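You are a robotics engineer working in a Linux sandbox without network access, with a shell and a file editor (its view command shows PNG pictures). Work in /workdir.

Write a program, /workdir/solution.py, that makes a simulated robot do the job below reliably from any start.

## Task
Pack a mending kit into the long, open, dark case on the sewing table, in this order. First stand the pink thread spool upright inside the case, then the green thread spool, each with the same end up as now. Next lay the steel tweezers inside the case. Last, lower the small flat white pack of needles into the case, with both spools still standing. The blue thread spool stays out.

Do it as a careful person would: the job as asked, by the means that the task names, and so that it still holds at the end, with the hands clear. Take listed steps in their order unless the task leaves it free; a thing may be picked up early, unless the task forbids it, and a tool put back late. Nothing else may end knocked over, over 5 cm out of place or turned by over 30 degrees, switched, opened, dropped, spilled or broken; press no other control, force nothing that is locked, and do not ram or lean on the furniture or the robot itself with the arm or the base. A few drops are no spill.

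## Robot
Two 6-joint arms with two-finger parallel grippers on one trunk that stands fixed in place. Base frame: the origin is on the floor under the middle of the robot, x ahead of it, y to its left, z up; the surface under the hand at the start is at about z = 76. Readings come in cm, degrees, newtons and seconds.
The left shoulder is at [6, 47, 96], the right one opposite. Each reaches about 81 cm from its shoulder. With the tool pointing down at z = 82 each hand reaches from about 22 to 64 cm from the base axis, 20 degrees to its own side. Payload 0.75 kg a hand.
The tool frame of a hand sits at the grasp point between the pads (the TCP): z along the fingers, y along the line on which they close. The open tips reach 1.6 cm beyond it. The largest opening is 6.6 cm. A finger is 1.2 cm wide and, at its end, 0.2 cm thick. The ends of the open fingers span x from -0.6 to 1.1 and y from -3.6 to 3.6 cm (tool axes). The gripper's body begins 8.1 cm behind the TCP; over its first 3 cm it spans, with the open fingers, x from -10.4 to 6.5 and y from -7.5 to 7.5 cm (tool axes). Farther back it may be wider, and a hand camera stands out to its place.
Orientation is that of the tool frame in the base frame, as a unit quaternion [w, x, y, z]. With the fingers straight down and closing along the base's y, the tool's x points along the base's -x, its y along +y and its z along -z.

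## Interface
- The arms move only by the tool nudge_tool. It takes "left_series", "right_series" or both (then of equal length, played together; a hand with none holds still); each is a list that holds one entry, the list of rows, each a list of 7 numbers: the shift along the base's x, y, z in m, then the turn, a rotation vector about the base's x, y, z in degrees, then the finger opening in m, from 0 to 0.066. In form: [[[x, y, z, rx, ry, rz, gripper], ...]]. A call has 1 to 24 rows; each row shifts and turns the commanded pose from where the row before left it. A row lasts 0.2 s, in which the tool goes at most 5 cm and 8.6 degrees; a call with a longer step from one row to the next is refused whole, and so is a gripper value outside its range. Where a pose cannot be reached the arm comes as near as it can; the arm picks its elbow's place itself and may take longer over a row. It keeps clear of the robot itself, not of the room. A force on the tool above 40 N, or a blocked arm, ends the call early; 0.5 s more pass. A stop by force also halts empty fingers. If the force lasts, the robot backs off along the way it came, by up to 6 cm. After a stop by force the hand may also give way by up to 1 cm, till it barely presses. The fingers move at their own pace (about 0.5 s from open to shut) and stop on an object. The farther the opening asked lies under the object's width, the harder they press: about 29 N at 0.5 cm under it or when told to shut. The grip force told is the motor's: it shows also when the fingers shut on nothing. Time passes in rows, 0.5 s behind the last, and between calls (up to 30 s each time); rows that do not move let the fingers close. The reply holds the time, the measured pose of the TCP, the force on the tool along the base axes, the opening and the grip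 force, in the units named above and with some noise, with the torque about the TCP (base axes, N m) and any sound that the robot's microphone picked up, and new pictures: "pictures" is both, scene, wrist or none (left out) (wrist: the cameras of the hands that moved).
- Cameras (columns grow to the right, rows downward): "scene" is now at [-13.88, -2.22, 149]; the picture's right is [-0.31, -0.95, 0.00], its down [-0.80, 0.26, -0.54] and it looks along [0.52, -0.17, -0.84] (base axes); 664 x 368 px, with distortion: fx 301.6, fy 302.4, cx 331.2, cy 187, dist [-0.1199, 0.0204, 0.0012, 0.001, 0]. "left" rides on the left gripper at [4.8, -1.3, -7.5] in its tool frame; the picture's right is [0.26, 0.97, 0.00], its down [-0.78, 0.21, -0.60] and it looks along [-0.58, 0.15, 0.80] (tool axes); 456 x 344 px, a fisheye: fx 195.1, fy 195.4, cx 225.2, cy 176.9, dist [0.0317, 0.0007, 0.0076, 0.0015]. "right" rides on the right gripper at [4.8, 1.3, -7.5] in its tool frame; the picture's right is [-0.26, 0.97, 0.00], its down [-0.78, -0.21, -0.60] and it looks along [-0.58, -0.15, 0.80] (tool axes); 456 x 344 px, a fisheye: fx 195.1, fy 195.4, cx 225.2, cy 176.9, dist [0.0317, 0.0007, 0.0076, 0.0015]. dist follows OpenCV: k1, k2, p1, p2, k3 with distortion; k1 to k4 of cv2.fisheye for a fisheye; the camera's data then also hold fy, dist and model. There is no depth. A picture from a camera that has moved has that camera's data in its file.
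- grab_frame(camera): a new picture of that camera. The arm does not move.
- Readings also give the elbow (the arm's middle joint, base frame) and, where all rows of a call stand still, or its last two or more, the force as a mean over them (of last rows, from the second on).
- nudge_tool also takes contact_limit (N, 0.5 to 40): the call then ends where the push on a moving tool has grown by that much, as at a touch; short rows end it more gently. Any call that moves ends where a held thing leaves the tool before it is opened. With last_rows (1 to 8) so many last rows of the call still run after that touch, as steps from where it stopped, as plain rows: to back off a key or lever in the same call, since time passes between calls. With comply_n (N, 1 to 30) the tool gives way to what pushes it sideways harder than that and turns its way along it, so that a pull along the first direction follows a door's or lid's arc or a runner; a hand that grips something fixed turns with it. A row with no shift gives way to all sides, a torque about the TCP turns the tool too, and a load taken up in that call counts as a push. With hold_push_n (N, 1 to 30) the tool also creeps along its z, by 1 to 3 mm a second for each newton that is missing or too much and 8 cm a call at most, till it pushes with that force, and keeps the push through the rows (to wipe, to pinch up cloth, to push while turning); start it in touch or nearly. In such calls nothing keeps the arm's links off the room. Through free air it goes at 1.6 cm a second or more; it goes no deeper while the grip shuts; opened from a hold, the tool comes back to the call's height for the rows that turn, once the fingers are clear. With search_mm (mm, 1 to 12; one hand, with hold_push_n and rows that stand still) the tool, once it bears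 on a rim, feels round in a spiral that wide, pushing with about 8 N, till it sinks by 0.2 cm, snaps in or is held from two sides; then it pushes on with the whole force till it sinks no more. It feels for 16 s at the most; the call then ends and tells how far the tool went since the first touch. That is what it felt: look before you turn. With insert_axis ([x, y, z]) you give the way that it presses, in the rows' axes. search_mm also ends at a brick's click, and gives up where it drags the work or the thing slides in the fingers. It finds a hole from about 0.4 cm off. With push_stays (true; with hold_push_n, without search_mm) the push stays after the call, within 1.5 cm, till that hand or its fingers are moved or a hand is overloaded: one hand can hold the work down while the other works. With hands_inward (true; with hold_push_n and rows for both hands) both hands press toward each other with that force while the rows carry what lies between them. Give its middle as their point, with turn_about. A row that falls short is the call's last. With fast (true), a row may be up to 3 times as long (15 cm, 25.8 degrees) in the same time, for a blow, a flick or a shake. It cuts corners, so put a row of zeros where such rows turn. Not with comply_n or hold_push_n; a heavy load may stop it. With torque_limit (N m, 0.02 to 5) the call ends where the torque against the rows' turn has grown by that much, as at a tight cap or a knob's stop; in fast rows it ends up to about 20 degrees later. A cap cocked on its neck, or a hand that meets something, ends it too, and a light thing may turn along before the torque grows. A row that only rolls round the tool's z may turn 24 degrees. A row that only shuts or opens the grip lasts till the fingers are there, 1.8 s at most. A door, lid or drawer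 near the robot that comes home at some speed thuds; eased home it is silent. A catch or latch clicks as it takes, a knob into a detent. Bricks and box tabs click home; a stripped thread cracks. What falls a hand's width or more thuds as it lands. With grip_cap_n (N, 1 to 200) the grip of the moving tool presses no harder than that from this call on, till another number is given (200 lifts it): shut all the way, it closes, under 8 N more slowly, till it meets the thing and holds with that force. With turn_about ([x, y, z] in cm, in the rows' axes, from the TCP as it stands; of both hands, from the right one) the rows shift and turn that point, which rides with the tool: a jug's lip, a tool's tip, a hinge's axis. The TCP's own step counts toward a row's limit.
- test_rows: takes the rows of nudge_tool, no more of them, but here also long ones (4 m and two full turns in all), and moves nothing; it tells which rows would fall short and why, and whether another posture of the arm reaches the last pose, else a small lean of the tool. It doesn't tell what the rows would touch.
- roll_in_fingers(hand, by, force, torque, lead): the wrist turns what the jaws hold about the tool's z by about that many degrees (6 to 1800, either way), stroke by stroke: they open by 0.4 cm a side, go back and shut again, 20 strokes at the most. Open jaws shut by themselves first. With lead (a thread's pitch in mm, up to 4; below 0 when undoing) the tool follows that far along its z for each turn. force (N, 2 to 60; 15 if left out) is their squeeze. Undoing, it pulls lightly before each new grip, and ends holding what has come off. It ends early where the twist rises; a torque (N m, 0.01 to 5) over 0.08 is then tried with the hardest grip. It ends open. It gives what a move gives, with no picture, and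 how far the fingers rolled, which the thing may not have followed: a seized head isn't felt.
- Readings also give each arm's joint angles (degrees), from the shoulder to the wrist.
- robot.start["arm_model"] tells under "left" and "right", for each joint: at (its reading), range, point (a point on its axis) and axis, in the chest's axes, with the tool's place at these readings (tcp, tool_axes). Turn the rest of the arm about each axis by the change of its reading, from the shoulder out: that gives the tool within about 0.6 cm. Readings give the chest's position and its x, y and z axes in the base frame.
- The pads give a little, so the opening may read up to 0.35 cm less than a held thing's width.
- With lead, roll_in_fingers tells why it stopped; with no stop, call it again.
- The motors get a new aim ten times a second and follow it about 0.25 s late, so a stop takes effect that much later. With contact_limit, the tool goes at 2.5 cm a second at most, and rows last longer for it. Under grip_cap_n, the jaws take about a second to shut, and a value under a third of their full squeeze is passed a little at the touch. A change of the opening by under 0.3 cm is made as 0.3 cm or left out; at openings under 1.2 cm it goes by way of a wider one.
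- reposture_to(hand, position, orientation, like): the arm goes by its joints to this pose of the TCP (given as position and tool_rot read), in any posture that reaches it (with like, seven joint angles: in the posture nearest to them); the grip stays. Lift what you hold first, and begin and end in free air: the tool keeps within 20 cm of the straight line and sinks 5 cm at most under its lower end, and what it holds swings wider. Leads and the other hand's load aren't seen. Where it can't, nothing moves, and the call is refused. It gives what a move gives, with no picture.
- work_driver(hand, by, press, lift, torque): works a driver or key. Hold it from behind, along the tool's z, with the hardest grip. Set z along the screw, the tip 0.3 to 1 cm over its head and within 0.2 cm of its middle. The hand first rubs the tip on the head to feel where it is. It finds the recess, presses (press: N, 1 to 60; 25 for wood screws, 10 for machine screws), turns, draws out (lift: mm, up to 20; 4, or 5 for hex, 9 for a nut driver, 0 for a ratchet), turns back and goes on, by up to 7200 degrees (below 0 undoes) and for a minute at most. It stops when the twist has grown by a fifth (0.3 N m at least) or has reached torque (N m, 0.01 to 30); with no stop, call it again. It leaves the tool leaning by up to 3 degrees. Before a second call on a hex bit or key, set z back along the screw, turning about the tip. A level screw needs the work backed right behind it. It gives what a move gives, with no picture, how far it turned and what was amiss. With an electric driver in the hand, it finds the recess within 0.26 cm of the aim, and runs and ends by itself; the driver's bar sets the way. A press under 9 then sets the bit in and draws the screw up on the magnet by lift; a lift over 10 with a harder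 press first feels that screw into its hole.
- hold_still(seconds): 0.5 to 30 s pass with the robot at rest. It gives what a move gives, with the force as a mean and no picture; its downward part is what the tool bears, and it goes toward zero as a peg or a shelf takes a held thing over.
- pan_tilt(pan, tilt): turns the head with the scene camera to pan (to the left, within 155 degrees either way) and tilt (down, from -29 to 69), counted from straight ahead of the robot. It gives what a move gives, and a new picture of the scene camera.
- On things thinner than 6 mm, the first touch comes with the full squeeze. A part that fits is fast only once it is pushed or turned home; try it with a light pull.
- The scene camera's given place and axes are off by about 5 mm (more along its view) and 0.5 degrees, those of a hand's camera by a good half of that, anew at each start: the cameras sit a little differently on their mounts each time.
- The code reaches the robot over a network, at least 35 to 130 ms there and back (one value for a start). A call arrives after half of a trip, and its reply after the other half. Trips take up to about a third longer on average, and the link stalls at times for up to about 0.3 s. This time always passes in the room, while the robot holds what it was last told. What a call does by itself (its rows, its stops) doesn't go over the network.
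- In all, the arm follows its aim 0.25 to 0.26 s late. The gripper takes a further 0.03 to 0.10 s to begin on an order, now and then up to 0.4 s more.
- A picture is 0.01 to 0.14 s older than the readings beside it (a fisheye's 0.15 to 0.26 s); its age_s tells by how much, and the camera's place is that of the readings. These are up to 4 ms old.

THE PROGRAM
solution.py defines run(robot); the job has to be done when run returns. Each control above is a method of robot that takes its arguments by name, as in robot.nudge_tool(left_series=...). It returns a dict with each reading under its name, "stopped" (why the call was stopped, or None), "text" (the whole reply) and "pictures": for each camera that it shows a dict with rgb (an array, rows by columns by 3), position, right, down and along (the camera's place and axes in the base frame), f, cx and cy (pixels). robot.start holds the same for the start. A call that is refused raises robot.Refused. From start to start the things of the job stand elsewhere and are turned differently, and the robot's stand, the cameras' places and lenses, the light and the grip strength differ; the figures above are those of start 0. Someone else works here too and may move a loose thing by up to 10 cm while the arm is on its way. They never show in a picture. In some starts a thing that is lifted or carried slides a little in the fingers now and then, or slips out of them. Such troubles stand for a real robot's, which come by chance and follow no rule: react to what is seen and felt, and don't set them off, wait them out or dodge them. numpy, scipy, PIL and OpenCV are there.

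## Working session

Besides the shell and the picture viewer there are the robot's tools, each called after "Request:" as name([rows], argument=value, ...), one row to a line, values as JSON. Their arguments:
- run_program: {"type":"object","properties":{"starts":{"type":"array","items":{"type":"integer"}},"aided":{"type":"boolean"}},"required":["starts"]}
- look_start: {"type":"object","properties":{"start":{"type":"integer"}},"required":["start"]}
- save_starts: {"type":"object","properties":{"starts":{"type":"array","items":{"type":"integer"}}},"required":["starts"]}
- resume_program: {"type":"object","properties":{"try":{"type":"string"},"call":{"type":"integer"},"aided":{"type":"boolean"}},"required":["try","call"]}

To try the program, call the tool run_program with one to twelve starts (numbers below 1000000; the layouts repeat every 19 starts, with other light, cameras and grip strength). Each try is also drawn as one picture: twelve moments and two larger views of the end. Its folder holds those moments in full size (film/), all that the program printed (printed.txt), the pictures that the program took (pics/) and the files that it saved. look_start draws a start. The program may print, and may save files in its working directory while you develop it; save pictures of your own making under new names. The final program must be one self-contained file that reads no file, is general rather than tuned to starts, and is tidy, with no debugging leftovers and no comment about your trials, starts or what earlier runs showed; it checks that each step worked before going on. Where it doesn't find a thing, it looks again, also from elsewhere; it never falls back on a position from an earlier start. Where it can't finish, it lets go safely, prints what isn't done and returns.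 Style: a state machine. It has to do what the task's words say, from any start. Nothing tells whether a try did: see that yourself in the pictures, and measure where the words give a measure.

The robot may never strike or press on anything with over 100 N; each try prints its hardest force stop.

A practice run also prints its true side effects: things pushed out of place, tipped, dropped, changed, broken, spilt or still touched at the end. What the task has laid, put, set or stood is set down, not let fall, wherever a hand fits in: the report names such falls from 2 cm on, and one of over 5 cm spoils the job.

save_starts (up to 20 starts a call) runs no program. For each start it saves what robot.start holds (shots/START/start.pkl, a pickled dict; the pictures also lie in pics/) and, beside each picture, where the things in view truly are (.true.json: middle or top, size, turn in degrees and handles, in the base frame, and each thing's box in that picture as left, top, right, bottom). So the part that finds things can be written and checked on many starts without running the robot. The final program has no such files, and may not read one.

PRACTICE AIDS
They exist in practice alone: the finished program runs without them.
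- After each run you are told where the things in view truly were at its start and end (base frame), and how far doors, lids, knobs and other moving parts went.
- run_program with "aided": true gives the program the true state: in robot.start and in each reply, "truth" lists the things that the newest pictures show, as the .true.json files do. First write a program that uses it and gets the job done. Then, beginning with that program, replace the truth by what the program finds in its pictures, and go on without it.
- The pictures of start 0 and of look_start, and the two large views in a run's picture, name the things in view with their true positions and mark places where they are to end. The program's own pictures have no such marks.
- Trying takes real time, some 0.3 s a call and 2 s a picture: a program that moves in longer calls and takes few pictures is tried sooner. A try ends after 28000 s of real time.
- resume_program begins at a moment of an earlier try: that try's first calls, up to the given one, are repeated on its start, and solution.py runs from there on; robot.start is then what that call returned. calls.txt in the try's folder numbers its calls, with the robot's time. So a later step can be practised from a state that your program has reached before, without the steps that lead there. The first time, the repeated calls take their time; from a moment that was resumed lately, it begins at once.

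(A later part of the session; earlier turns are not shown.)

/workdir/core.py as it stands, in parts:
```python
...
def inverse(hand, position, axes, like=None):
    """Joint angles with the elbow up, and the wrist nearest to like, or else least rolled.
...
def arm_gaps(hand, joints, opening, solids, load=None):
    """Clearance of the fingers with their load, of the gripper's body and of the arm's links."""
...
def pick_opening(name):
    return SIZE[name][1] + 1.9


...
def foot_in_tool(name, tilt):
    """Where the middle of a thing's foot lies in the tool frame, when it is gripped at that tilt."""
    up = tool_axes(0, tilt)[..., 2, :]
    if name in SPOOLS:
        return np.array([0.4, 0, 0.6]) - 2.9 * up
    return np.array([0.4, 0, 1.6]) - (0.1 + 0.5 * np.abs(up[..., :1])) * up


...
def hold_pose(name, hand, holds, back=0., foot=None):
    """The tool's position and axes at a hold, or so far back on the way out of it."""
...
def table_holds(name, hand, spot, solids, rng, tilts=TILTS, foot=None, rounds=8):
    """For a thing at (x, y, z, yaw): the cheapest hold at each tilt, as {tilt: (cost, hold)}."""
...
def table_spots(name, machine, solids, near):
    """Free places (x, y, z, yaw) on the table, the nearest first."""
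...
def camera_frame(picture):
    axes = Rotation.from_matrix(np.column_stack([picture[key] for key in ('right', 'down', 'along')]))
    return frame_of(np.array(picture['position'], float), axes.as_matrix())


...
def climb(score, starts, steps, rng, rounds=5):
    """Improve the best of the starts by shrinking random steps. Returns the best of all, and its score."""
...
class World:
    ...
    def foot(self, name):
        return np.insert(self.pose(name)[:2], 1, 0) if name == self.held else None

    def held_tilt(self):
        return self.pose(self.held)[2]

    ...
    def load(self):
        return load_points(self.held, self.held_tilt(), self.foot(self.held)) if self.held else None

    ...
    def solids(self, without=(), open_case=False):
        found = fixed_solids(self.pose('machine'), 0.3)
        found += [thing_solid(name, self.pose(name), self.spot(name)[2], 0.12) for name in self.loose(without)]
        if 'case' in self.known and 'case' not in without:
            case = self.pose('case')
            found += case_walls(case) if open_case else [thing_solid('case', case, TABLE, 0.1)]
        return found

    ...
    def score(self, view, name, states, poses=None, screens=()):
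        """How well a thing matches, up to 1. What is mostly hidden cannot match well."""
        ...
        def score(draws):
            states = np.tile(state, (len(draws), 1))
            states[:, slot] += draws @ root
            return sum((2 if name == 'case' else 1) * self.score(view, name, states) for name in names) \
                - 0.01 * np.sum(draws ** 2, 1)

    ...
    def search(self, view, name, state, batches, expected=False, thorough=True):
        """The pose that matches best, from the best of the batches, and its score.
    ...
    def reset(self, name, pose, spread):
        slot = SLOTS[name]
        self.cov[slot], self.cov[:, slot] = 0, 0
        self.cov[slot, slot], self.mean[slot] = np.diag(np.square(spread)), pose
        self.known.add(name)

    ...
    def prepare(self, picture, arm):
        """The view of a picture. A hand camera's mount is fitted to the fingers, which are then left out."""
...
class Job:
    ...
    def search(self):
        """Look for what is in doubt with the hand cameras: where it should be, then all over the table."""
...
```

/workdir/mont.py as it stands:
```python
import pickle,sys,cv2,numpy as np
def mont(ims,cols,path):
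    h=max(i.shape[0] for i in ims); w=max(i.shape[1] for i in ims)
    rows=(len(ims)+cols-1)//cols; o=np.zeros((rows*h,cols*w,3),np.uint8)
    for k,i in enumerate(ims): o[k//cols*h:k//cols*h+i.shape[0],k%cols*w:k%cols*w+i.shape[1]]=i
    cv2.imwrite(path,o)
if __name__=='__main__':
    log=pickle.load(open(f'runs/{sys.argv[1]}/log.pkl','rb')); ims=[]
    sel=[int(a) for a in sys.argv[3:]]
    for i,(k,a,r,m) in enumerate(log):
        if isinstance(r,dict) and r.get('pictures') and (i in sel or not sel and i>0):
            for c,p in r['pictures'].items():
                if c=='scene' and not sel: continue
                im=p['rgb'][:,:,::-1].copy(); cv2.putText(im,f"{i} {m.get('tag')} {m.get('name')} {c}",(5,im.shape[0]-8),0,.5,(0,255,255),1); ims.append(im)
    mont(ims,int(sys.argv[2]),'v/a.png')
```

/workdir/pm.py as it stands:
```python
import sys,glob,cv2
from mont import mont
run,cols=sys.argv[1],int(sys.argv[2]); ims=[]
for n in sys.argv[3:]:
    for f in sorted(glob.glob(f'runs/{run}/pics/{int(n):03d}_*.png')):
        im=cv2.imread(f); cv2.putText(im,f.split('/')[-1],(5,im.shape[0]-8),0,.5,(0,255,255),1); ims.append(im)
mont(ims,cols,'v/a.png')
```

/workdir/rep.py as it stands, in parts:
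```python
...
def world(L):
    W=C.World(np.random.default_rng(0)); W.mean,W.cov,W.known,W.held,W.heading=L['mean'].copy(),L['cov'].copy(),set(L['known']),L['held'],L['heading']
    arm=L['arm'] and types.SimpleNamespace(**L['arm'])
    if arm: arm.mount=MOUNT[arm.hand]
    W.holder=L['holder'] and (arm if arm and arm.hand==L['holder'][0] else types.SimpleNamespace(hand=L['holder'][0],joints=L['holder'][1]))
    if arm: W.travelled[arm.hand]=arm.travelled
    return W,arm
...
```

View /workdir/runs/028_start113/film.png

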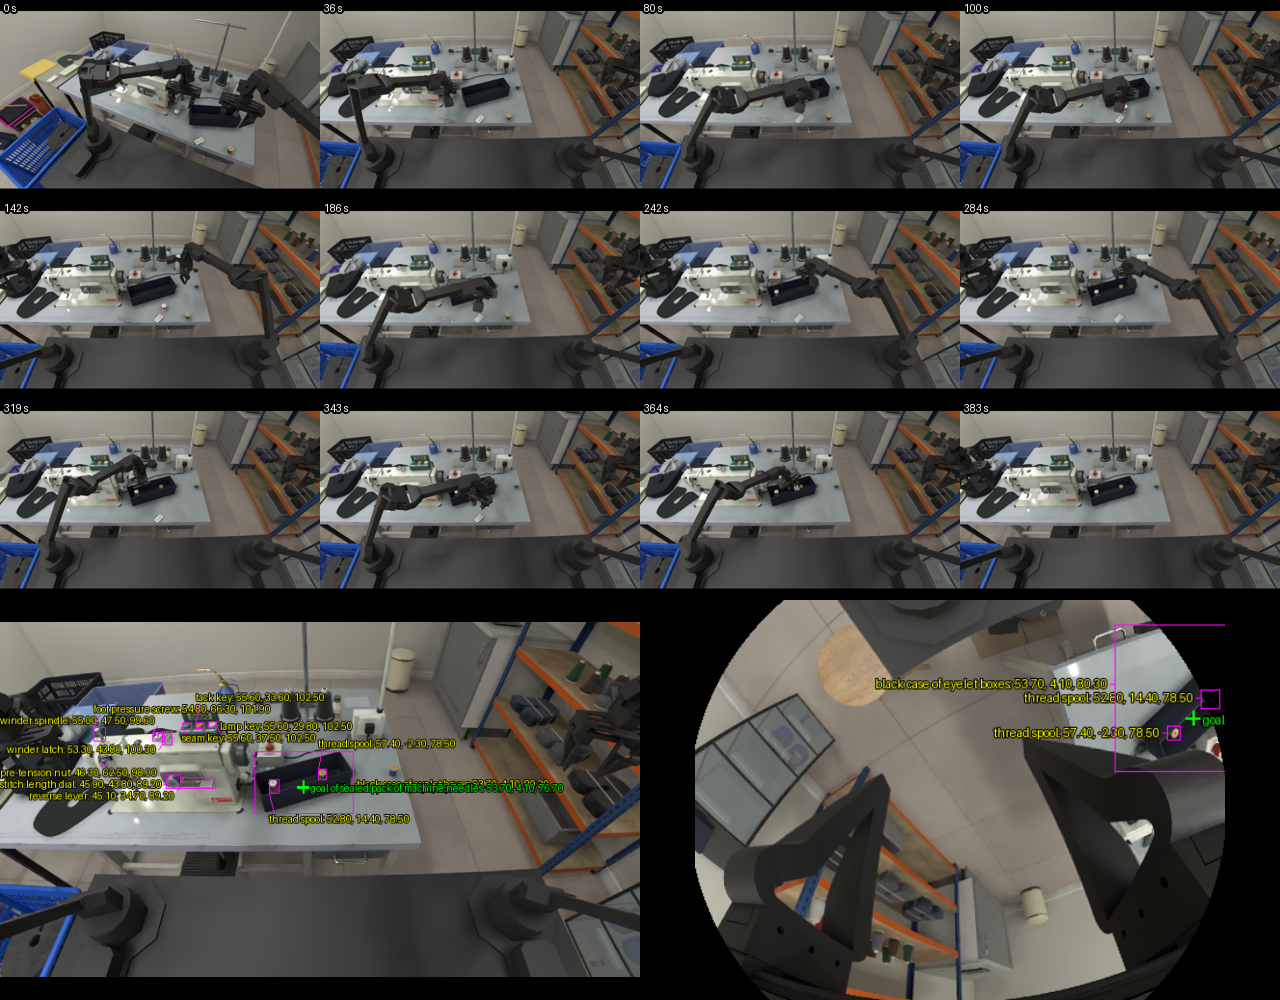

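```bash
cd /workdir && python calls.py 028_start113 97 112 | cut -c1-260; cat calls.py
```

```text
97 lowe r nud 2 [ 0.   0.2 -0.8] pos [57.2 -2.2 88.3] F [-26. -26.  -3.] o 2.2 q [  45.   57.  -53.  -14.   58. -156.] 
98 lowe r nud 5 [ 0.   0.1 -5.3] pos [57.  -2.2 82.9] F [-23. -26.   2.] o 2.2 q [  45.   62.  -54.  -15.   56. -154.] 
99 lowe r nud 1 [ 0.  0.  0.] pos [57.  -2.1 82.9] F [-23. -23.   1.] o 2.2 q [  45.   62.  -54.  -15.   56. -154.] 
100 set_ r nud 2 [-0.1 -0.2 -0.9] pos [57.  -2.1 82.6] F [ 6.  7.  4.] o 2.2 q [  45.   63.  -54.  -15.   56. -154.] 
101 set_ r nud 4 [-0.  -0.1 -2.5] pos [56.9 -2.2 79.7] F [-24. -24.   2.] o 2.2 q [  45.   65.  -53.  -15.   53. -153.] 
102 set_ r nud 2 [ 0.2  0.1 -0.6] pos [57.1 -2.1 79.3] F [-17. -16.   5.] o 2.2 q [  45.   66.  -55.  -15.   54. -153.] 
103 set_ r nud 3 [ 0.2  0.1  1.8] pos [57.  -2.1 79.2] F [26. 28. -3.] o 2.2 q [  45.   65.  -53.  -15.   52. -153.] 
104 set_ r nud 3 [ 0.  0.  0.] pos [57.  -2.1 79.2] F [10. 11. -4.] o 4.0 q [  45.   65.  -53.  -15.   52. -154.] 
105 set_ r nud 5 [-0.4 -0.2  3.6] pos [56.5 -2.5 81.3] F [-3. -5. -8.] o 4.0 q [  45.   63.  -53.  -14.   56. -154.] 
106 set_ r nud 7 [ 0.  -0.1  8.5] pos [56.9 -2.  90.1] F [ 18.  17.   4.] o 4.0 q [  45.   54.  -51.  -14.   57. -155.] stopped in row 7 (right hand): the force
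107 reco r nud 3 [ 0.  0.  0.] pos [56.9 -2.  90.1] F [ 15.  15.   4.] o 4.0 q [  45.   55.  -52.  -14.   57. -155.] 
108 reco r rep 1 [ 0  0  0] pos [56.8 -2.  90. ] F [ 22.  23.   3.] o 4.0 q [  45.   54.  -51.  -14.   57. -155.] 
109 reco r nud 2 [ 0.1 -0.3 -1.1] pos [56.7 -2.2 89.9] F [-12. -12.  -4.] o 4.0 q [  45.   54.  -51.  -14.   58. -155.] 
110 insp r nud 3 [ 0.  0.  0.] pos [56.8 -2.2 90.4] F [-23. -22.  -4.] o 6.6 q [  45.   55.  -52.  -14.   59. -156.] 
111 insp r nud 1 [ 0.  0.  0.] pos [56.8 -2.2 90.4] F [-20. -19.  -4.] o 6.6 q [  45.   55.  -52.  -14.   59. -156.] 
112 plan r nud 24 [-19.  -46.1  25. ] pos [ 38.9 -48.1 115.8] F [ 14.   1.  10.] o 6.6 q [  1.  -9.  -8.  -5.  98. -41.] 
import sys,pickle,types,numpy as np,core as C
np.set_printoptions(precision=1,suppress=True,linewidth=170,sign=' ')
log=pickle.load(open(f'runs/{sys.argv[1]}/log.pkl','rb')); arms={h:C.Arm(types.SimpleNamespace(start=log[0][2]),h) for h in C.HANDS}
for i,(k,a,r,m) in enumerate(log[:int(sys.argv[3])+1]):
    if not isinstance(r,dict): print(i,k,r[:150]); continue
    for arm in arms.values(): arm.read(r)
    h=a.get('hand') or [x for x in C.HANDS if x+'_series' in a]
    if i<int(sys.argv[2]) or not h: continue
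    h=h if isinstance(h,str) else h[0]; rows=np.array(a.get(h+'_series',[[[0]*7]])[0]); A=arms[h]
    print(i,m['tag'][:4],h[0],k[:3],len(rows),rows[:,:3].sum(0)*100,'pos',A.position,'F',np.array(r[h+'_contact_force']).round(0),'o',A.opening,'q',A.joints.round(0),(r['stopped'] or '')[:40])
```

```bash
cd /workdir && echo 116 > again.txt; python rep.py 021_start116 | cut -c1-240 | head -70
```

```text
  5 #0 surv s
  6 #1 surv s |cas n1.00 (1.0 -0.2 -1) |gre n0.94 (0.3 -0.5) |blu n0.62 |pin n0.99 (0.6 -0.1) |pac n0.98 (0.7 -0.2 1) |twe n0.90 X
  0 #2 surv r
  0 #3 surv l |twe 100% 0.87 (-0.2 0.4 -0)
  6 plan pink left pick [ 54.4  74.7  76.  293.5 -40.    0.   22.7   1.   -0.9  -1.9] place [ 52.   61.1  76.  300.  -40.    0.    0.    0.    0.    0. ] 19s
  9 #4 appr l |pin 100% 0.90 (0.9 -0.1)
 11 #5 desc l |pin 95% 0.94 (0.5 -0.4)
 16 opening 2.33
 18 #6 carr l |pin 100% 1.00 HELD[ -1.4   3.  -39.8] d[ 0.5 -0.4  0.1] t0/9 |twe 31% 0.35 (0.1 -0.3 0)
 21 #7 lowe l |pin 100% 1.00 HELD[ -1.3   3.  -38.8] d[ 0.4 -0.3 -0.1] t1/8
 21 place [ 52.   61.1  76.  300.  -38.8   0.    0.    0.    0.    0. ]
 29 #8 insp l |pin 100% 0.76/0.78 (0.3 -0.4)
 29 plan pink left pick [ 51.3  61.   76.   15.   15.    0.    0.    0.    0.    0. ] place [ 65.3  64.9  76.4  57.   15.    0.    0.    0.    0.    0. ] 15s
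 32 #9 appr l |gre 33% 0.60 (-0.0 -0.5) |pin 100% 1.00 (0.2 -0.4)
 34 #10 desc l |pin 100% 0.95 (0.2 -0.4)
 39 opening 2.26
 41 #11 carr l |pin 100% 1.00 HELD[ 0.7  3.4  9.4] d[ 0.3 -0.3 -0.1] t10/5
 44 #12 lowe l |pin 100% 1.00 HELD[  0.9   3.3  10.1] d[ 0.2 -0.5 -0. ] t1/5
 44 place [ 64.8  64.4  76.4  57.5  10.1   0.    0.    0.    0.    0. ]
 52 #13 insp l |pin 100% 1.00 (0.3 -0.4)
 52 plan green left pick [ 68.3  33.4  76.  195.  -25.    0.    0.    0.    0.    0. ] place [ 66.7  67.8  76.4 242.7 -25.    0.    0.    0.    0.    0. ] 15s
 56 #14 appr l |gre 100% 1.00 (0.1 -0.4)
 58 #15 desc l |gre 100% 1.00 (0.1 -0.5)
 63 opening 2.26
 65 #16 carr l |gre 100% 1.00 HELD[ -0.7   3.  -24.6] d[ 0.2 -0.4  0.2] t5/4
 68 #17 lowe l |gre 100% 1.00 HELD[ -0.7   3.  -25.2] d[ 0.1 -0.5  0.2] t0/1
 68 place [ 66.5  67.7  76.4 242.5 -25.2   0.    0.    0.    0.    0. ]
 76 #18 insp l |gre 100% 1.00 (0.1 -0.5) |pin 100% 1.00 (0.1 -0.4)
 76 plan tweezers left pick [  44.6   56.7   76.   150.4   30.     0.     0.     0.     0.     0. ] place [ 72.7  62.   77.7 345.7  30.    2.5  -0.    0.    0.    0. ] 10s
 80 #19 appr l |twe 81% 0.89 (0.1 -0.2 -1)
 82 #20 desc l |twe 100% 1.00 (0.2 -0.3 -1)
 87 opening 0.78
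 90 #21 carr l
 93 #22 lowe l
 93 place [  72.7   62.    77.7  345.4   30.1    2.4    0.     0.     0.     0. ]
101 #23 insp l |gre 25% 0.63 (0.1 -0.4) |twe 75% 0.82 (0.2 -0.5 1)
103 #24 sear l |pin 90% 0.96 (0.1 -0.4)
103 plan pack left pick [ 59.7  47.5  76.  165.5 -25.    0.    0.    0.    0.    0. ] place [ 71.8  62.3  77.1 226.3 -25.    8.1  15.8   0.    0.    0. ] 5s
106 #25 appr l |pac 100% 1.00 (0.1 -0.4 0)
108 #26 desc l |pac 100% 1.00 (0.1 -0.4 1)
113 opening 2.92
116 #27 carr l |pac 100% 1.00 HELD[  0.3   2.  -25. ] d[ 0.1 -0.4  0. ] t18/18
120 #28 lowe l |pac 100% 1.00 HELD[  0.3   2.1 -25.1] d[ 0.1 -0.3 -0.1] t18/18
120 place [ 71.8  62.3  77.1 227.1 -25.1   7.   15.8   0.    0.    0. ]
129 #29 insp l |gre 56% 0.77 (0.1 -0.4) |pac 80% 0.91 (0.2 -0.4 -0) |twe 69% 0.63 (0.2 -0.4 1)
132 #30 sear l |pin 90% 0.96 (-0.0 -0.3)
```

Request:
resume_program(try="020_start116", call=1, aided=true)

```text
start 116: the program ran to its end; ended at 311 s after 135 calls; force stops 0; side effects: none; picture: runs/029_start116/film.png
truly, at the start (base frame, cm): thread spool middle [53.7, 74.7, 78.1], turned 48.0 degrees; thread spool middle [68.4, 33.7, 78.1], turned -97.0 degrees; tweezers middle [44.5, 56.9, 76.4], turned -29.0 degrees; black case of eyelet boxes middle [73.3, 60.5, 80.3], turned -32.0 degrees; sealed pack of machine needles middle [59.6, 47.9, 76.4], turned -105.0 degrees; handwheel middle [50.0, 74.4, 93.5], turned to 0.0 degrees (shut 0.0, open 360.0); lamp key middle [46.5, 81.6, 102.5], slid to -0.0 (shut 0.0, open 0.3); reverse lever middle [35.6, 77.7, 89.2], turned to -0.0 degrees (shut 0.0, open 22.0)
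truly, at the end (base frame, cm): thread spool middle [64.4, 64.5, 78.5], turned 97.0 degrees; eyelet case top [73.3, 60.5, 76.4], turned -32.0 degrees; thread spool middle [66.5, 68.1, 78.5], turned -51.0 degrees; tweezers middle [72.8, 62.7, 76.8], turned 165.0 degrees; black case of eyelet boxes middle [73.3, 60.5, 80.3], turned -32.0 degrees; sealed pack of machine needles middle [71.1, 61.5, 77.3], turned -42.0 degrees; reverse lever middle [35.6, 77.7, 89.2], turned to -0.0 degrees (shut 0.0, open 22.0); handwheel middle [50.0, 74.4, 93.5], turned to 0.0 degrees (shut 0.0, open 360.0); winder latch middle [35.0, 89.9, 100.3], turned to 0.0 degrees (shut 0.0, open 48.0); stitch length dial middle [29.8, 84.6, 89.2], turned to 90.0 degrees (shut 0.0, open 180.0)
truly, parts that move: handwheel turns from 0 (shut) to 360 (open) degrees: 0 at the start, 0 to 0 on the way, 0 at the end; lamp key slides from 0 (shut) to 3 (open) mm: -0 at the start, -0 to -0 on the way, -0 at the end; reverse lever turns from 0 (shut) to 22 (open) degrees: -0 at the start, -0 to -0 on the way, -0 at the end; tack key slides from 0 (shut) to 3 (open) mm: -0 at the start, -0 to -0 on the way, -0 at the end; seam key slides from 0 (shut) to 3 (open) mm: -0 at the start, -0 to -0 on the way, -0 at the end; winder latch turns from 0 (shut) to 48 (open) degrees: 0 at the start, 0 to 0 on the way, 0 at the end; stitch length dial turns from 0 (shut) to 180 (open) degrees: 90 at the start, 90 to 90 on the way, 90 at the end; main switch turns from 0 (shut) to 180 (open) degrees: 180 at the start, 180 to 180 on the way, 180 at the end
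The kit is packed.
```

```bash
cd /workdir && ls runs/020_start116 runs/020_start116/pics | head -80; head -70 runs/020_start116/calls.txt | cut -c1-200
```

```text
runs/020_start116:
calls.txt
film
film.png
pics
printed.txt
solution.py

runs/020_start116/pics:
000_left.json
000_left.png
000_right.json
000_right.png
000_scene.json
000_scene.png
006_scene.json
006_scene.png
007_scene.json
007_scene.png
011_left.json
011_left.png
014_left.json
014_left.png
025_left.json
025_left.png
028_left.json
028_left.png
030_left.json
030_left.png
033_left.json
033_left.png
035_left.json
035_left.png
038_left.json
038_left.png
042_scene.json
042_scene.png
044_left.json
044_left.png
047_left.json
047_left.png
049_left.json
049_left.png
051_left.json
051_left.png
056_left.json
056_left.png
060_left.json
060_left.png
064_left.json
064_left.png
068_scene.json
068_scene.png
070_left.json
070_left.png
072_left.json
072_left.png
075_left.json
075_left.png
077_left.json
077_left.png
079_left.json
079_left.png
083_scene.json
083_scene.png
085_left.json
085_left.png
089_left.json
089_left.png
093_left.json
093_left.png
097_left.json
097_left.png
106_left.json
106_left.png
110_left.json
110_left.png
112_left.json
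112_left.png
120_left.json
1 0.8 s reposture_to
2 2.7 s nudge_tool
3 3.5 s reposture_to
4 6.0 s nudge_tool
5 7.4 s pan_tilt
6 9.2 s pan_tilt
7 39.3 s nudge_tool
8 43.5 s nudge_tool
9 44.2 s nudge_tool
10 46.2 s nudge_tool
11 47.0 s nudge_tool
12 48.8 s nudge_tool
13 50.5 s nudge_tool
14 52.4 s nudge_tool
15 53.6 s nudge_tool
16 54.4 s reposture_to
17 56.1 s nudge_tool
18 58.0 s nudge_tool
19 61.2 s nudge_tool
20 61.9 s nudge_tool
21 63.1 s nudge_tool
22 63.8 s nudge_tool
23 66.6 s nudge_tool
24 67.3 s nudge_tool
25 69.9 s nudge_tool
26 70.7 s nudge_tool
27 72.9 s nudge_tool
28 73.6 s nudge_tool
29 99.5 s nudge_tool
30 100.2 s nudge_tool
31 101.7 s nudge_tool
32 105.4 s nudge_tool
33 106.5 s pan_tilt
34 110.2 s nudge_tool
35 111.0 s nudge_tool
36 112.6 s nudge_tool
37 113.4 s nudge_tool
38 114.7 s nudge_tool
39 115.5 s nudge_tool
40 117.8 s nudge_tool
41 118.6 s nudge_tool
42 125.0 s nudge_tool
43 126.2 s nudge_tool
44 126.9 s nudge_tool
45 133.3 s nudge_tool
46 134.7 s nudge_tool
47 135.4 s nudge_tool
48 141.9 s nudge_tool
49 142.9 s nudge_tool
50 143.6 s nudge_tool
51 166.2 s nudge_tool
52 166.9 s nudge_tool
53 168.0 s pan_tilt
54 172.0 s nudge_tool
55 172.7 s nudge_tool
56 174.7 s nudge_tool
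57 175.5 s nudge_tool
58 177.8 s nudge_tool
59 178.6 s nudge_tool
60 180.6 s nudge_tool
61 181.3 s nudge_tool
62 187.0 s nudge_tool
63 187.8 s nudge_tool
64 210.6 s nudge_tool
65 211.7 s pan_tilt
66 215.6 s nudge_tool
67 216.3 s nudge_tool
68 222.1 s nudge_tool
69 223.7 s nudge_tool
70 224.4 s nudge_tool
```

View /workdir/runs/020_start116/film.png

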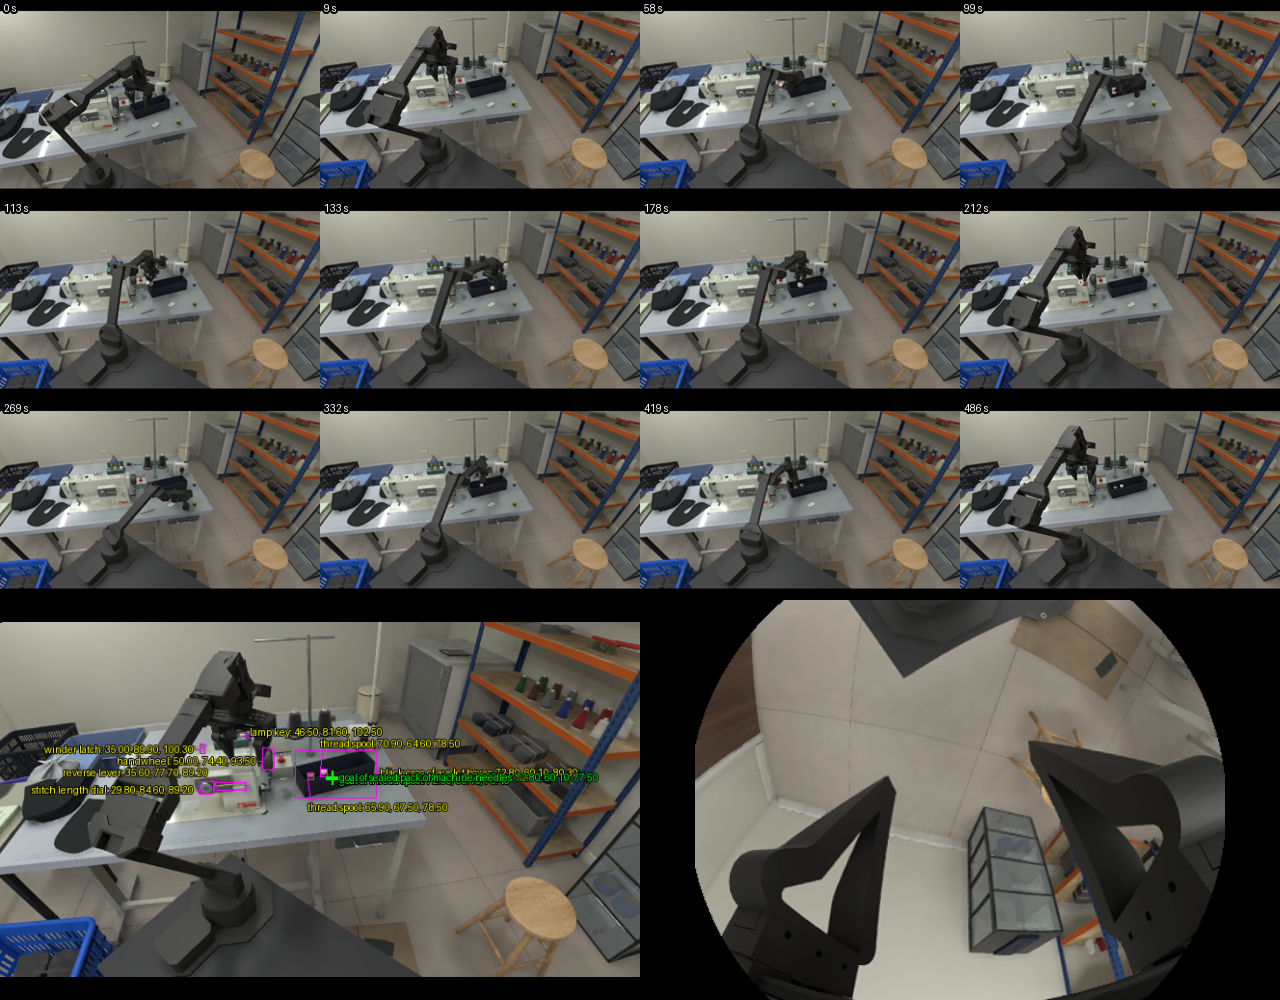

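```bash
cd /workdir && python pm.py 020_start116 4 14 25 28 30 35 38 44 51 56 64 72 79 85 89 93 97
```

```text
(no output)
```

View /workdir/v/a.png

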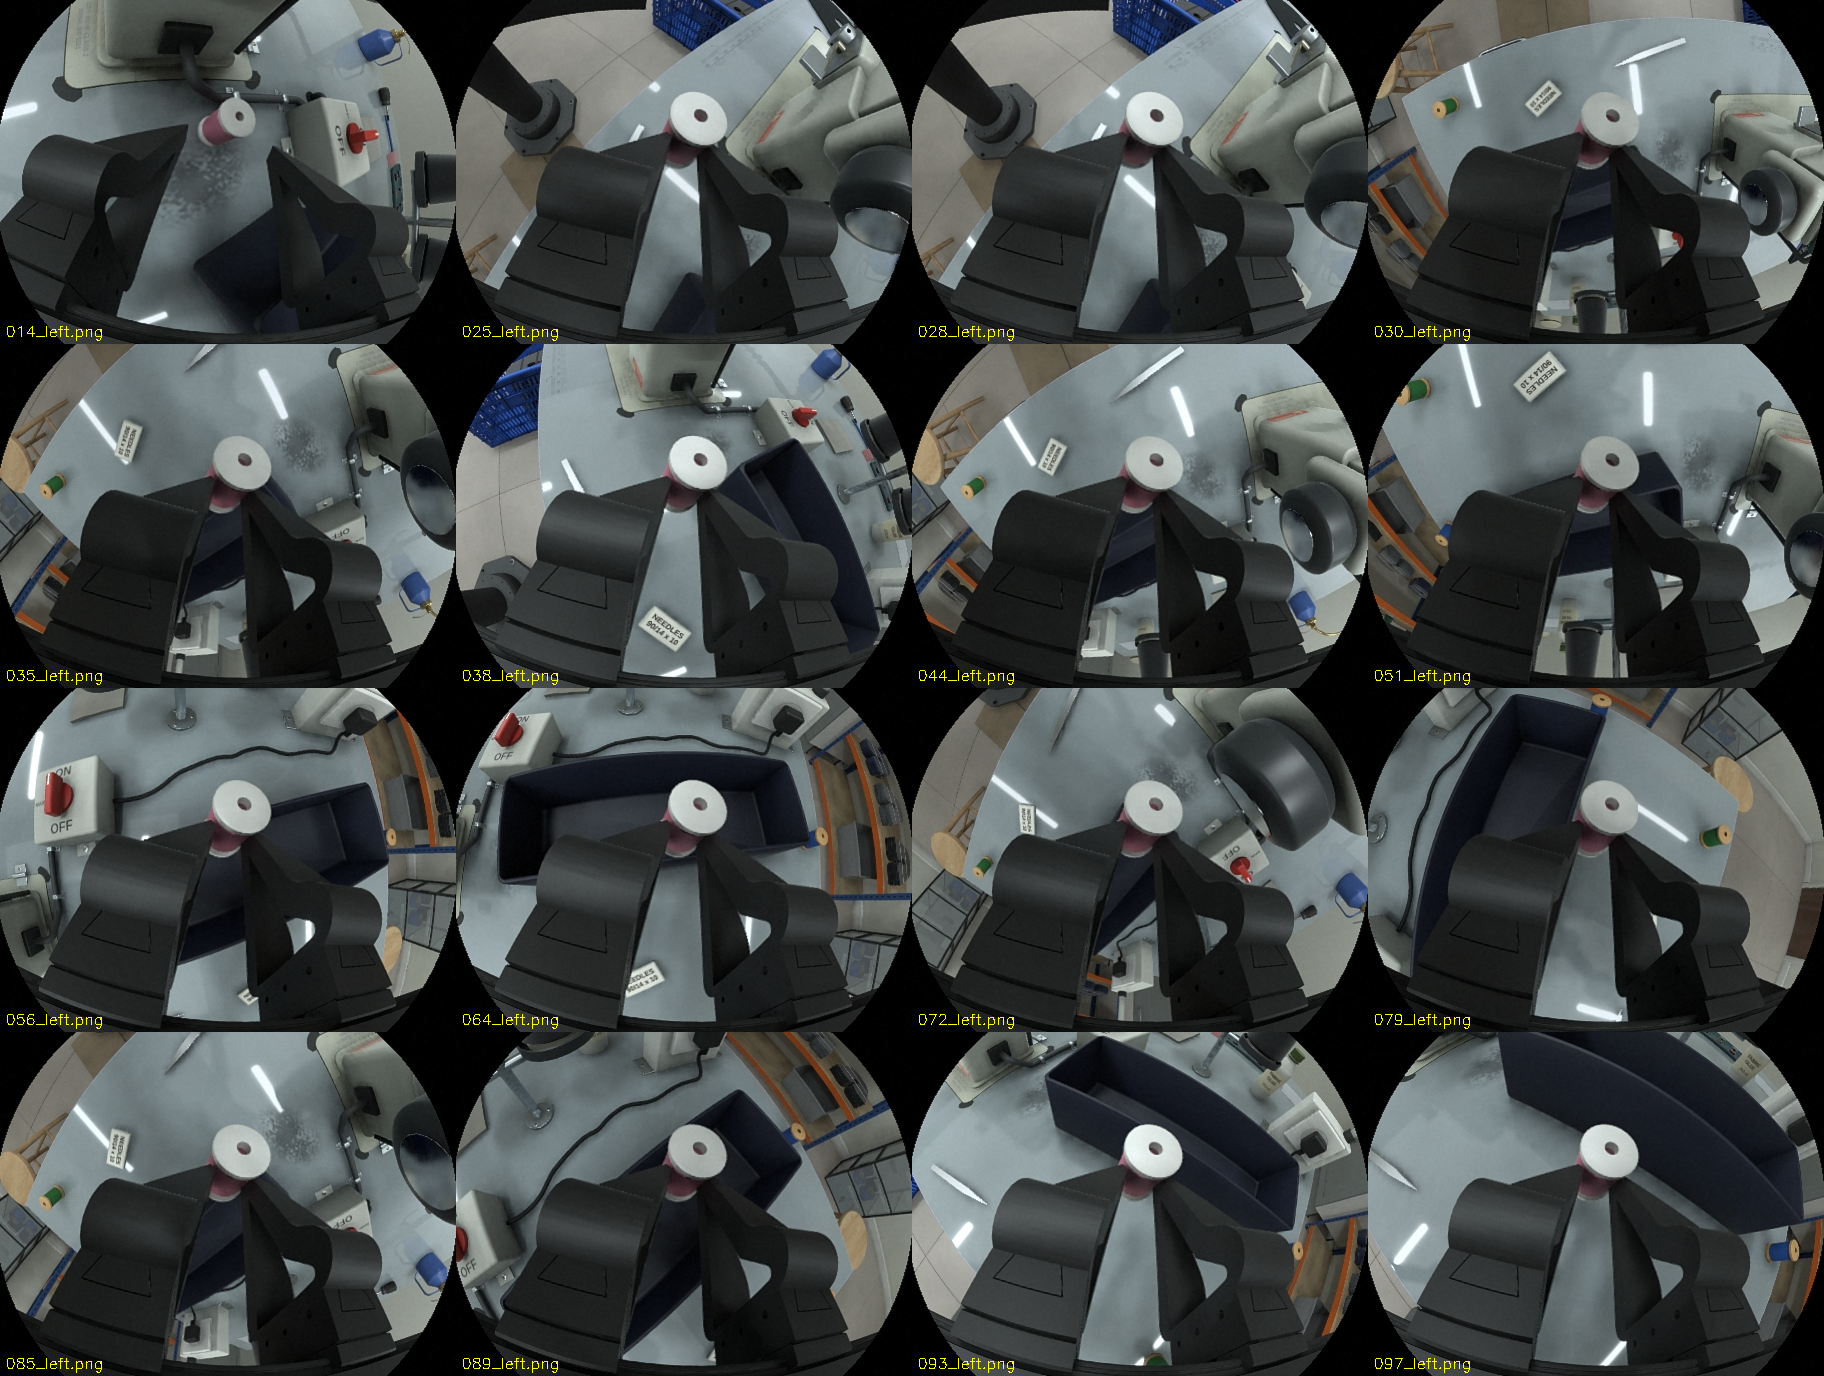

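```bash
cd /workdir && sed -n 140,273p core.py; cat runs/020_start116/pics/025_left.json; cat rep.py
```

```text
    """True where all joints are in range and the wrist is not nearly straight."""
    return np.all((joints >= JOINT_MIN) & (joints <= JOINT_MAX), axis=-1) & (np.abs(joints[..., 4]) > 14)


def finger_points(opening):
    """Points on both fingers, in the tool frame."""
    points = []
    for z in (1.6, 0.7, -0.3, -1.4, -2.5, -3.6, -4.7, -5.8, -6.9):
        low, high = (-0.1 - 0.41 * (1.6 - z), 0.86 + 0.31 * (1.6 - z)) if z > -5.5 else (-2.1, 2.1)
        thick = np.interp(z, (-5.5, -3, 1.6), (2.85, 2.25, 0.2))
        points += [(x, side * (opening / 2 + y), z) for side in (1, -1)
                   for x, y in ((low, 0), (high, 0), (low, thick), (high, thick), ((low + high) / 2, thick))]
    return np.array(points)


def body_spheres(hand):
    """The gripper behind its fingers as spheres (x, y, z, radius), in the tool frame."""
    lens = -1.3 if hand == 'left' else 1.3
    return np.vstack([
        grid((-2, 2), np.linspace(-7.5, 7.5, 11), [-7.4], [0]), grid((-2, 2), (-7.5, 7.5), [-9.8], [0]),
        grid((2.8, 4.6, 6.4), (lens - 1.2, lens + 1.2), (-7.3, -9.1), [0]),
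        grid([-1.2], [0], [-11], [3.2]), grid((-5.5, -7.5, -9.6), (-0.8, 0.8), [-12.2], [2]),
        grid([0], [0], (-14, -17, -20), [3.4])])


def solid(frame, extent, grow=0., radius=0.):
    """A box as (x, y, z, yaw, half sizes, radius), from its extent in a level frame.

    A positive radius rounds its upright edges, a negative one those along its y.
    """
    low, high = np.array(extent[::2], float), np.array(extent[1::2], float)
    return np.r_[from_frame(frame, (low + high) / 2), frame[2], (high - low) / 2 + grow, radius]


def thing_solid(name, pose, base, grow=0.):
    length, width, height = SIZE[name]
    extent = (-length / 2, length / 2, -width / 2, width / 2, base, base + height)
    return solid(pose, extent, grow, width / 2 if name in SPOOLS else 0.)


def case_walls(pose, thick=1.8):
    """The walls, thickened outward so that none can slip between two points of the gripper."""
    a, b = INSIDE
    return [solid(pose, extent + (TABLE, RIM)) for extent in (
        (a, a + thick, -b, b), (-a - thick, -a, -b, b),
        (-a - thick, a + thick, b, b + thick), (-a - thick, a + thick, -b - thick, -b))]


def fixed_solids(machine, grow=0.):
    wheel = [solid(machine, extent, grow, extent[0] - grow) for extent in WHEEL]
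    return [solid(machine, extent, grow) for extent in MACHINE] + wheel + [solid((0, 0, 0), DECK)]


def distance(box, x, y, z):
    """Signed distance from points to one solid."""
    cx, cy, cz, yaw, hx, hy, hz, radius = box.astype(x.dtype)
    cos, sin = np.cos(np.radians(yaw)), np.sin(np.radians(yaw))
    x, y = x - cx, y - cy
    a, b, rise = np.abs(x * cos + y * sin) - hx, np.abs(y * cos - x * sin) - hy, np.abs(z - cz) - hz
    if radius < 0:
        b, rise, radius = rise, b, -radius
    return corner_distance(corner_distance(a + radius, b + radius) - radius, rise)


def corner_distance(a, b):
    return np.sqrt(np.maximum(a, 0) ** 2 + np.maximum(b, 0) ** 2) + np.minimum(np.maximum(a, b), 0)


def clearance(points, solids, radii=0., far=4.):
    """For each set of spheres (N, P, 3) its least distance to the solids, up to far."""
    least = np.full(len(points), float(far))
    if len(points):
        x, y, z = np.moveaxis(points, -1, 0).astype(np.float32, order='C')
        middle = points.mean(1)
        bound = (np.linalg.norm(points - middle[:, None], axis=-1) + radii).max(1)
        for box in solids:
            near = np.flatnonzero(distance(box, *middle.T) - bound < least)
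            if len(near):
                gaps = distance(box, x[near], y[near], z[near]) - np.float32(radii)
                least[near] = np.minimum(least[near], gaps.min(1))
    return least


def blocked(eye, points, solids):
    """True where a solid lies between the eye and a point (3, ...)."""
    hidden = np.zeros(points.shape[1:], bool)
    for box in solids:
        axes = turn(2, box[3])
        start, half = (eye - box[:3]) @ axes, box[4:7]
        rays = axes.T @ (points.reshape(3, -1) - eye[:, None]) + 1e-9
        near, far = (-half - start)[:, None] / rays, (half - start)[:, None] / rays
        enter, leave = np.minimum(near, far).max(0), np.maximum(near, far).min(0)
        hidden |= ((enter < leave) & (enter < 1) & (enter > 0)).reshape(hidden.shape)
    return hidden


def arm_gaps(hand, joints, opening, solids, load=None):
    """Clearance of the fingers with their load, of the gripper's body and of the arm's links."""
    ends, frames = chain(hand, joints)
    to_base = np.swapaxes(frames[-1] @ FLANGE, -1, -2)
    fingers = finger_points(opening) @ to_base + ends[-1][:, None]
    if load is not None:
        fingers = np.concatenate([fingers, load @ to_base + ends[-1][:, None]], 1)
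    spheres = body_spheres(hand)
    body = spheres[:, :3] @ to_base + ends[-1][:, None]
    share = np.linspace(0, 1, 10)[:, None]
    links = ends[1][:, None] * (1 - share) + ends[2][:, None] * share
    above_table = (body[..., 2] - spheres[:, 3]).min(1) - TABLE - 0.5
    return np.stack([clearance(fingers, solids),
                     np.minimum(clearance(body, solids, spheres[:, 3]), above_table),
                     clearance(links, solids, 3.5)], -1)


def arm_hulls(hand, joints, opening):
    """Convex sets of points round an arm's links, fingers and gripper."""
    ends, frames = chain(hand, joints)
    cube, spheres = grid(*[(-1, 1)] * 3), body_spheres(hand)
    body = (spheres[:, None, :3] + spheres[:, None, 3:] * cube).reshape(-1, 3)
    links = [np.vstack([start + 3 * cube, end + 3 * cube]) for start, end in zip(ends, ends[1:3])]
    return links + [points @ (frames[-1] @ FLANGE).T + ends[-1] for points in (finger_points(opening), body)]


def thing_points(name):
    """Points round the foot and the top of a thing, from the middle of its foot."""
    length, width, height = SIZE[name]
    if name in SPOOLS:
        ring = turn(2, np.arange(0, 360, 45)) @ [width / 2, 0, 0]
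        return np.vstack([ring, ring + height * UP])
    along = np.linspace(-length / 2, length / 2, round(length / 1.5) + 1)
    return grid(along, (-width / 2, width / 2), [0])


# ---------------------------------------------------------------------------------------- planning

{"position": [48.07, 59.51, 99.19], "right": [0.07, 0.9675, 0.2432], "down": [0.9935, -0.0456, -0.1046], "along": [-0.0902, 0.2489, -0.9643], "f": 195.1, "cx": 225.2, "cy": 176.9, "fy": 195.4, "dist": [0.0317, 0.0007, 0.0076, 0.0015], "model": "fisheye", "age_s": 0.247}# report of a run: python rep.py RUN [from [to]]
import os,sys,pickle,types,numpy as np,core as C,lay,cv2
from t3 import truth_of,overlay
np.set_printoptions(precision=1,suppress=True,linewidth=170,sign=' ')
MOUNT={}
def load(a):
    log=pickle.load(open(f'runs/{a}/log.pkl','rb')); MOUNT.update({h:C.Arm(types.SimpleNamespace(start=log[0][2]),h).mount for h in C.HANDS})
    return log,*pickle.load(open(f'runs/{a}/looks{os.environ.get("L","")}.pkl','rb'))
def world(L):
    W=C.World(np.random.default_rng(0)); W.mean,W.cov,W.known,W.held,W.heading=L['mean'].copy(),L['cov'].copy(),set(L['known']),L['held'],L['heading']
    arm=L['arm'] and types.SimpleNamespace(**L['arm'])
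    if arm: arm.mount=MOUNT[arm.hand]
    W.holder=L['holder'] and (arm if arm and arm.hand==L['holder'][0] else types.SimpleNamespace(hand=L['holder'][0],joints=L['holder'][1]))
    if arm: W.travelled[arm.hand]=arm.travelled
    return W,arm
def report(a,lo=0,hi=9999):
    log,notes,looks=load(a); last=lay.layout(int(a.split('start')[1])); k=0
    for j,L in enumerate(looks+[None]):
        for n in notes[k:L['n'] if L else None]:
            if lo<=int(n.split()[0])<=hi: print(n)
        if not L: break
        k=L['n']; W,arm=world(L); rep=log[L['i']][2]; T={}
        if 'truth' in rep:
            if W.held: last[W.held][:2]=W.carried()[:2]
            T=truth_of(rep,last)
        o=f"{L['i']:3d} #{j} {L['tag'][:4]} {(L['hand'] or 's')[0]}"
        for n in ('case','green','blue','pink','pack','tweezers'):
            if n not in L['sc']: continue
            err=W.pose(n)[:2]-last[n][:2]-W.pose('case')[:2]+last['case'][:2] if n in last and T else np.zeros(2)
            if n not in L['wanted'] and n!=W.held and (n in L['seen'] and np.linalg.norm(err)<.6 or n not in L['seen'] and int(L['sc'][n].split('%')[0])<70): continue
            o+=f' |{n[:3]} {L["sc"][n]}'+' X'*(n not in L['seen'])
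            if n==W.held:
                o+=' HELD%s'%W.pose(n)
                if n in T:
                    f=W.tools(arm.hand,arm.joints,W.mean[None])[0]@W.frames(n,W.pose(n)[None])[0]; c=f@[0,0,C.SIZE[n][2]/2,1]
                    o+=' d%s t%.0f/%d'%(c[:3]-T[n]['centre'],np.degrees(np.arccos(f[2,2])),T[n].get('tilt',0))
            elif n in L['seen'] and n in T:
                d=W.pose(n)-last[n]; o+=' (%.1f %.1f'%tuple(d[:2])+(' %.0f)'%C.wrap(d[2],360 if n=='tweezers' else 180) if n not in C.SPOOLS else ')')
            if n in T and T[n].get('tilt') and n!=W.held: o+=' TILT%d'%T[n]['tilt']
        if lo<=L['i']<=hi: print(o,*L['ev'])
def picture(a,j,z=1.):
    log,notes,looks=load(a); L=looks[j]; W,arm=world(L); pic=log[L['i']][2]['pictures'][L['hand'] or 'scene']; m=W.mean.copy(); v=W.prepare(pic,arm); W.mean=m
    return cv2.resize(overlay(W,v,pic,L['seen'],f"{a} #{j} {L['tag']} {L['name']}"),None,fx=z,fy=z,interpolation=cv2.INTER_CUBIC)
if __name__=='__main__':
    if sys.argv[1]=='show':
        from mont import mont
        mont([picture(a.split(':')[0],int(j),1.3) for a in sys.argv[3:] for j in a.split(':')[1].split(',')],int(sys.argv[2]),'v/a.png')
    else: report(sys.argv[1],*map(int,sys.argv[2:]))
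```

```bash
cd /workdir && cat > h116.py <<'EOF'
import json,pickle,types,numpy as np,cv2,core as C,rep
np.set_printoptions(precision=2,suppress=True,linewidth=170)
log,notes,looks=rep.load('029_start116')
W0,_=rep.world(looks[4])
for i in (25,28,30,35,38,44,51,56,64,72,79,85,89,93,97):
    W,arm=rep.world(looks[6])
    p=json.load(open(f'runs/020_start116/pics/{i:03d}_left.json')); p['rgb']=cv2.imread(f'runs/020_start116/pics/{i:03d}_left.png')[:,:,::-1].copy()
    v=W.prepare(p,arm)
    draws=W.pose('pink')+W.rng.normal(size=(6000,3))*[1,1,15]
    pose,s=W.search(v,'pink',W.mean,[draws],False) if 0 else C.climb(lambda q:W.score(v,'pink',W.mean[None],q),draws,np.diag([.25,.25,3]),W.rng)
    W.reset('pink',pose,(.5,.5,8)); st=W.mean.copy(); W.fit(v,['pink'],st)
    T=C.camera_frame(p)@np.linalg.inv(arm.mount)
    print(i,pose,round(float(s),2),W.pose('pink'),'nominal foot',C.foot_in_tool('pink',W.pose('pink')[2]),'tool z',T[:3,2],'x',T[:3,0],T[:3,3])
EOF
python h116.py
```

```text
25 [ -0.5    4.69 -38.62] 1.0 [ -0.9    3.38 -48.18] nominal foot [-1.76  0.    2.53] tool z [-0.67  0.23 -0.71] x [-0.7   0.14  0.7 ] [ 46.76  61.89  90.68]
28 [ -0.3    4.08 -37.17] 1.0 [ -0.75   3.56 -44.66] nominal foot [-1.64  0.    2.66] tool z [-0.7   0.21 -0.69] x [-0.68  0.13  0.72] [ 47.04  61.34  89.59]
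30 [ -1.21   4.11 -44.65] 0.73 [ -0.92   3.15 -49.7 ] nominal foot [-1.81  0.    2.48] tool z [-0.09  0.01 -1.  ] x [-0.93 -0.36  0.08] [ 55.65  53.85  98.11]
35 [ -0.79   3.92 -45.11] 1.0 [ -0.98   3.15 -50.28] nominal foot [-1.83  0.    2.45] tool z [ 0.01  0.03 -1.  ] x [-1.   -0.01 -0.01] [ 55.87  60.8   93.35]
38 [ -0.31   3.69 -37.12] 1.0 [ -0.8    3.42 -45.58] nominal foot [-1.67  0.    2.63] tool z [-0.17  0.77 -0.62] x [-0.2   0.59  0.78] [ 55.11  56.41  89.88]
44 [ -0.62   4.69 -35.43] 1.0 [ -0.91   3.34 -48.13] nominal foot [-1.76  0.    2.54] tool z [-0.04  0.03 -1.  ] x [-0.99 -0.12  0.03] [ 52.73  59.14  95.8 ]
51 [ -0.94   4.62 -39.14] 0.99 [ -0.69   3.67 -42.14] nominal foot [-1.55  0.    2.75] tool z [ 0.08  0.08 -0.99] x [-0.9  -0.42 -0.1 ] [ 60.31  56.45  92.02]
56 [ -0.68   3.06 -45.83] 1.0 [ -0.95   3.14 -49.5 ] nominal foot [-1.81  0.    2.48] tool z [ 0.54  0.28 -0.8 ] x [ 0.72  0.35  0.6 ] [ 70.93  64.74  91.19]
64 [ -0.59   4.15 -38.59] 1.0 [ -0.86   3.45 -46.46] nominal foot [-1.7  0.   2.6] tool z [ 0.57  0.45 -0.69] x [ 0.54  0.42  0.73] [ 70.42  55.13  90.92]
72 [ -0.5    3.38 -42.16] 1.0 [ -0.89   3.27 -47.8 ] nominal foot [-1.75  0.    2.55] tool z [ 0.02  0.03 -1.  ] x [-0.97  0.25 -0.01] [ 53.14  66.62  96.2 ]
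79 [ -0.06   4.15 -32.85] 1.0 [ -0.82   3.48 -45.79] nominal foot [-1.68  0.    2.62] tool z [ 0.58 -0.31 -0.75] x [ 0.66 -0.35  0.66] [ 69.84  53.74  89.5 ]
85 [ -0.8    3.8  -44.75] 1.0 [ -0.96   3.15 -49.94] nominal foot [-1.82  0.    2.47] tool z [-0.05  0.03 -1.  ] x [-1.    0.08  0.06] [ 55.57  62.33  92.66]
89 [ -0.99   4.08 -44.26] 1.0 [ -0.89   3.45 -46.54] nominal foot [-1.7   0.    2.59] tool z [ 0.69  0.05 -0.72] x [ 0.72  0.04  0.7 ] [ 74.97  59.69  90.16]
93 [ -1.22   4.42 -42.11] 1.0 [ -0.88   3.49 -46.11] nominal foot [-1.69  0.    2.61] tool z [ 0.23  0.76 -0.61] x [ 0.12  0.6   0.79] [ 65.43  50.11  89.88]
97 [ -0.5    4.26 -36.17] 1.0 [ -0.76   3.58 -43.97] nominal foot [-1.61  0.    2.69] tool z [ 0.22  0.77 -0.6 ] x [ 0.12  0.58  0.8 ] [ 65.25  50.11  83.66]
```

```bash
cd /workdir && cat > h116b.py <<'EOF'
import numpy as np,core as C,rep
np.set_printoptions(precision=1,suppress=True,linewidth=170)
log,notes,looks=rep.load('029_start116')
W,arm=rep.world(looks[6])
for pose in ([-.75,3.56,-44.7],[-.9,3.38,-48.2],[-.95,3.15,-50.],[-1.,3.0,-54.],[-1.,3.0,-60.]):
    W.reset('pink',pose,(.3,.3,3)); solids=W.solids(); best=[]
    for spot in C.table_spots('pink',W.pose('machine'),solids,arm.position if hasattr(arm,'position') else np.array([50,60,90.])):
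        f=C.table_holds('pink','left',spot,solids,W.rng,np.array([W.held_tilt()]),W.foot('pink'),0)
        for c,h in f.values(): best.append((c,h))
    best.sort(key=lambda e:e[0]); print(pose,len(best),[round(float(b[0]),1) for b in best[:8]])
    if best:
        h=best[0][1]; j=C.inverse('left',*C.hold_pose('pink','left',h,0,W.foot('pink')))
        print('   ',h,j,C.arm_gaps('left',j[None],C.pick_opening('pink'),solids))
EOF
python h116b.py
```

```text
[-0.75, 3.56, -44.7] 28 [1.3, 1.4, 1.4, 1.4, 1.5, 1.5, 1.5, 1.5]
    [ 37.6  64.2  76.  345.  -44.7   0.    0.    0.    0.    0. ] [15.4 46.3 -6.6 20.9 90.8 23. ] [[ 1.7  2.5  4. ]]
[-0.9, 3.38, -48.2] 30 [1.5, 1.6, 1.6, 1.6, 1.7, 1.7, 1.8, 1.8]
    [ 37.6  64.2  76.  345.  -48.2   0.    0.    0.    0.    0. ] [15.  48.6 -9.1 21.9 94.2 22.7] [[ 1.6  1.4  4. ]]
[-0.95, 3.15, -50.0] 30 [3.2, 3.3, 3.3, 3.3, 3.4, 3.4, 3.5, 3.5]
    [ 37.6  64.2  76.  345.  -50.    0.    0.    0.    0.    0. ] [ 14.8  49.9 -10.1  22.5  95.7  22.6] [[ 1.4  0.7  4. ]]
[-1.0, 3.0, -54.0] 0 []
[-1.0, 3.0, -60.0] 0 []
```

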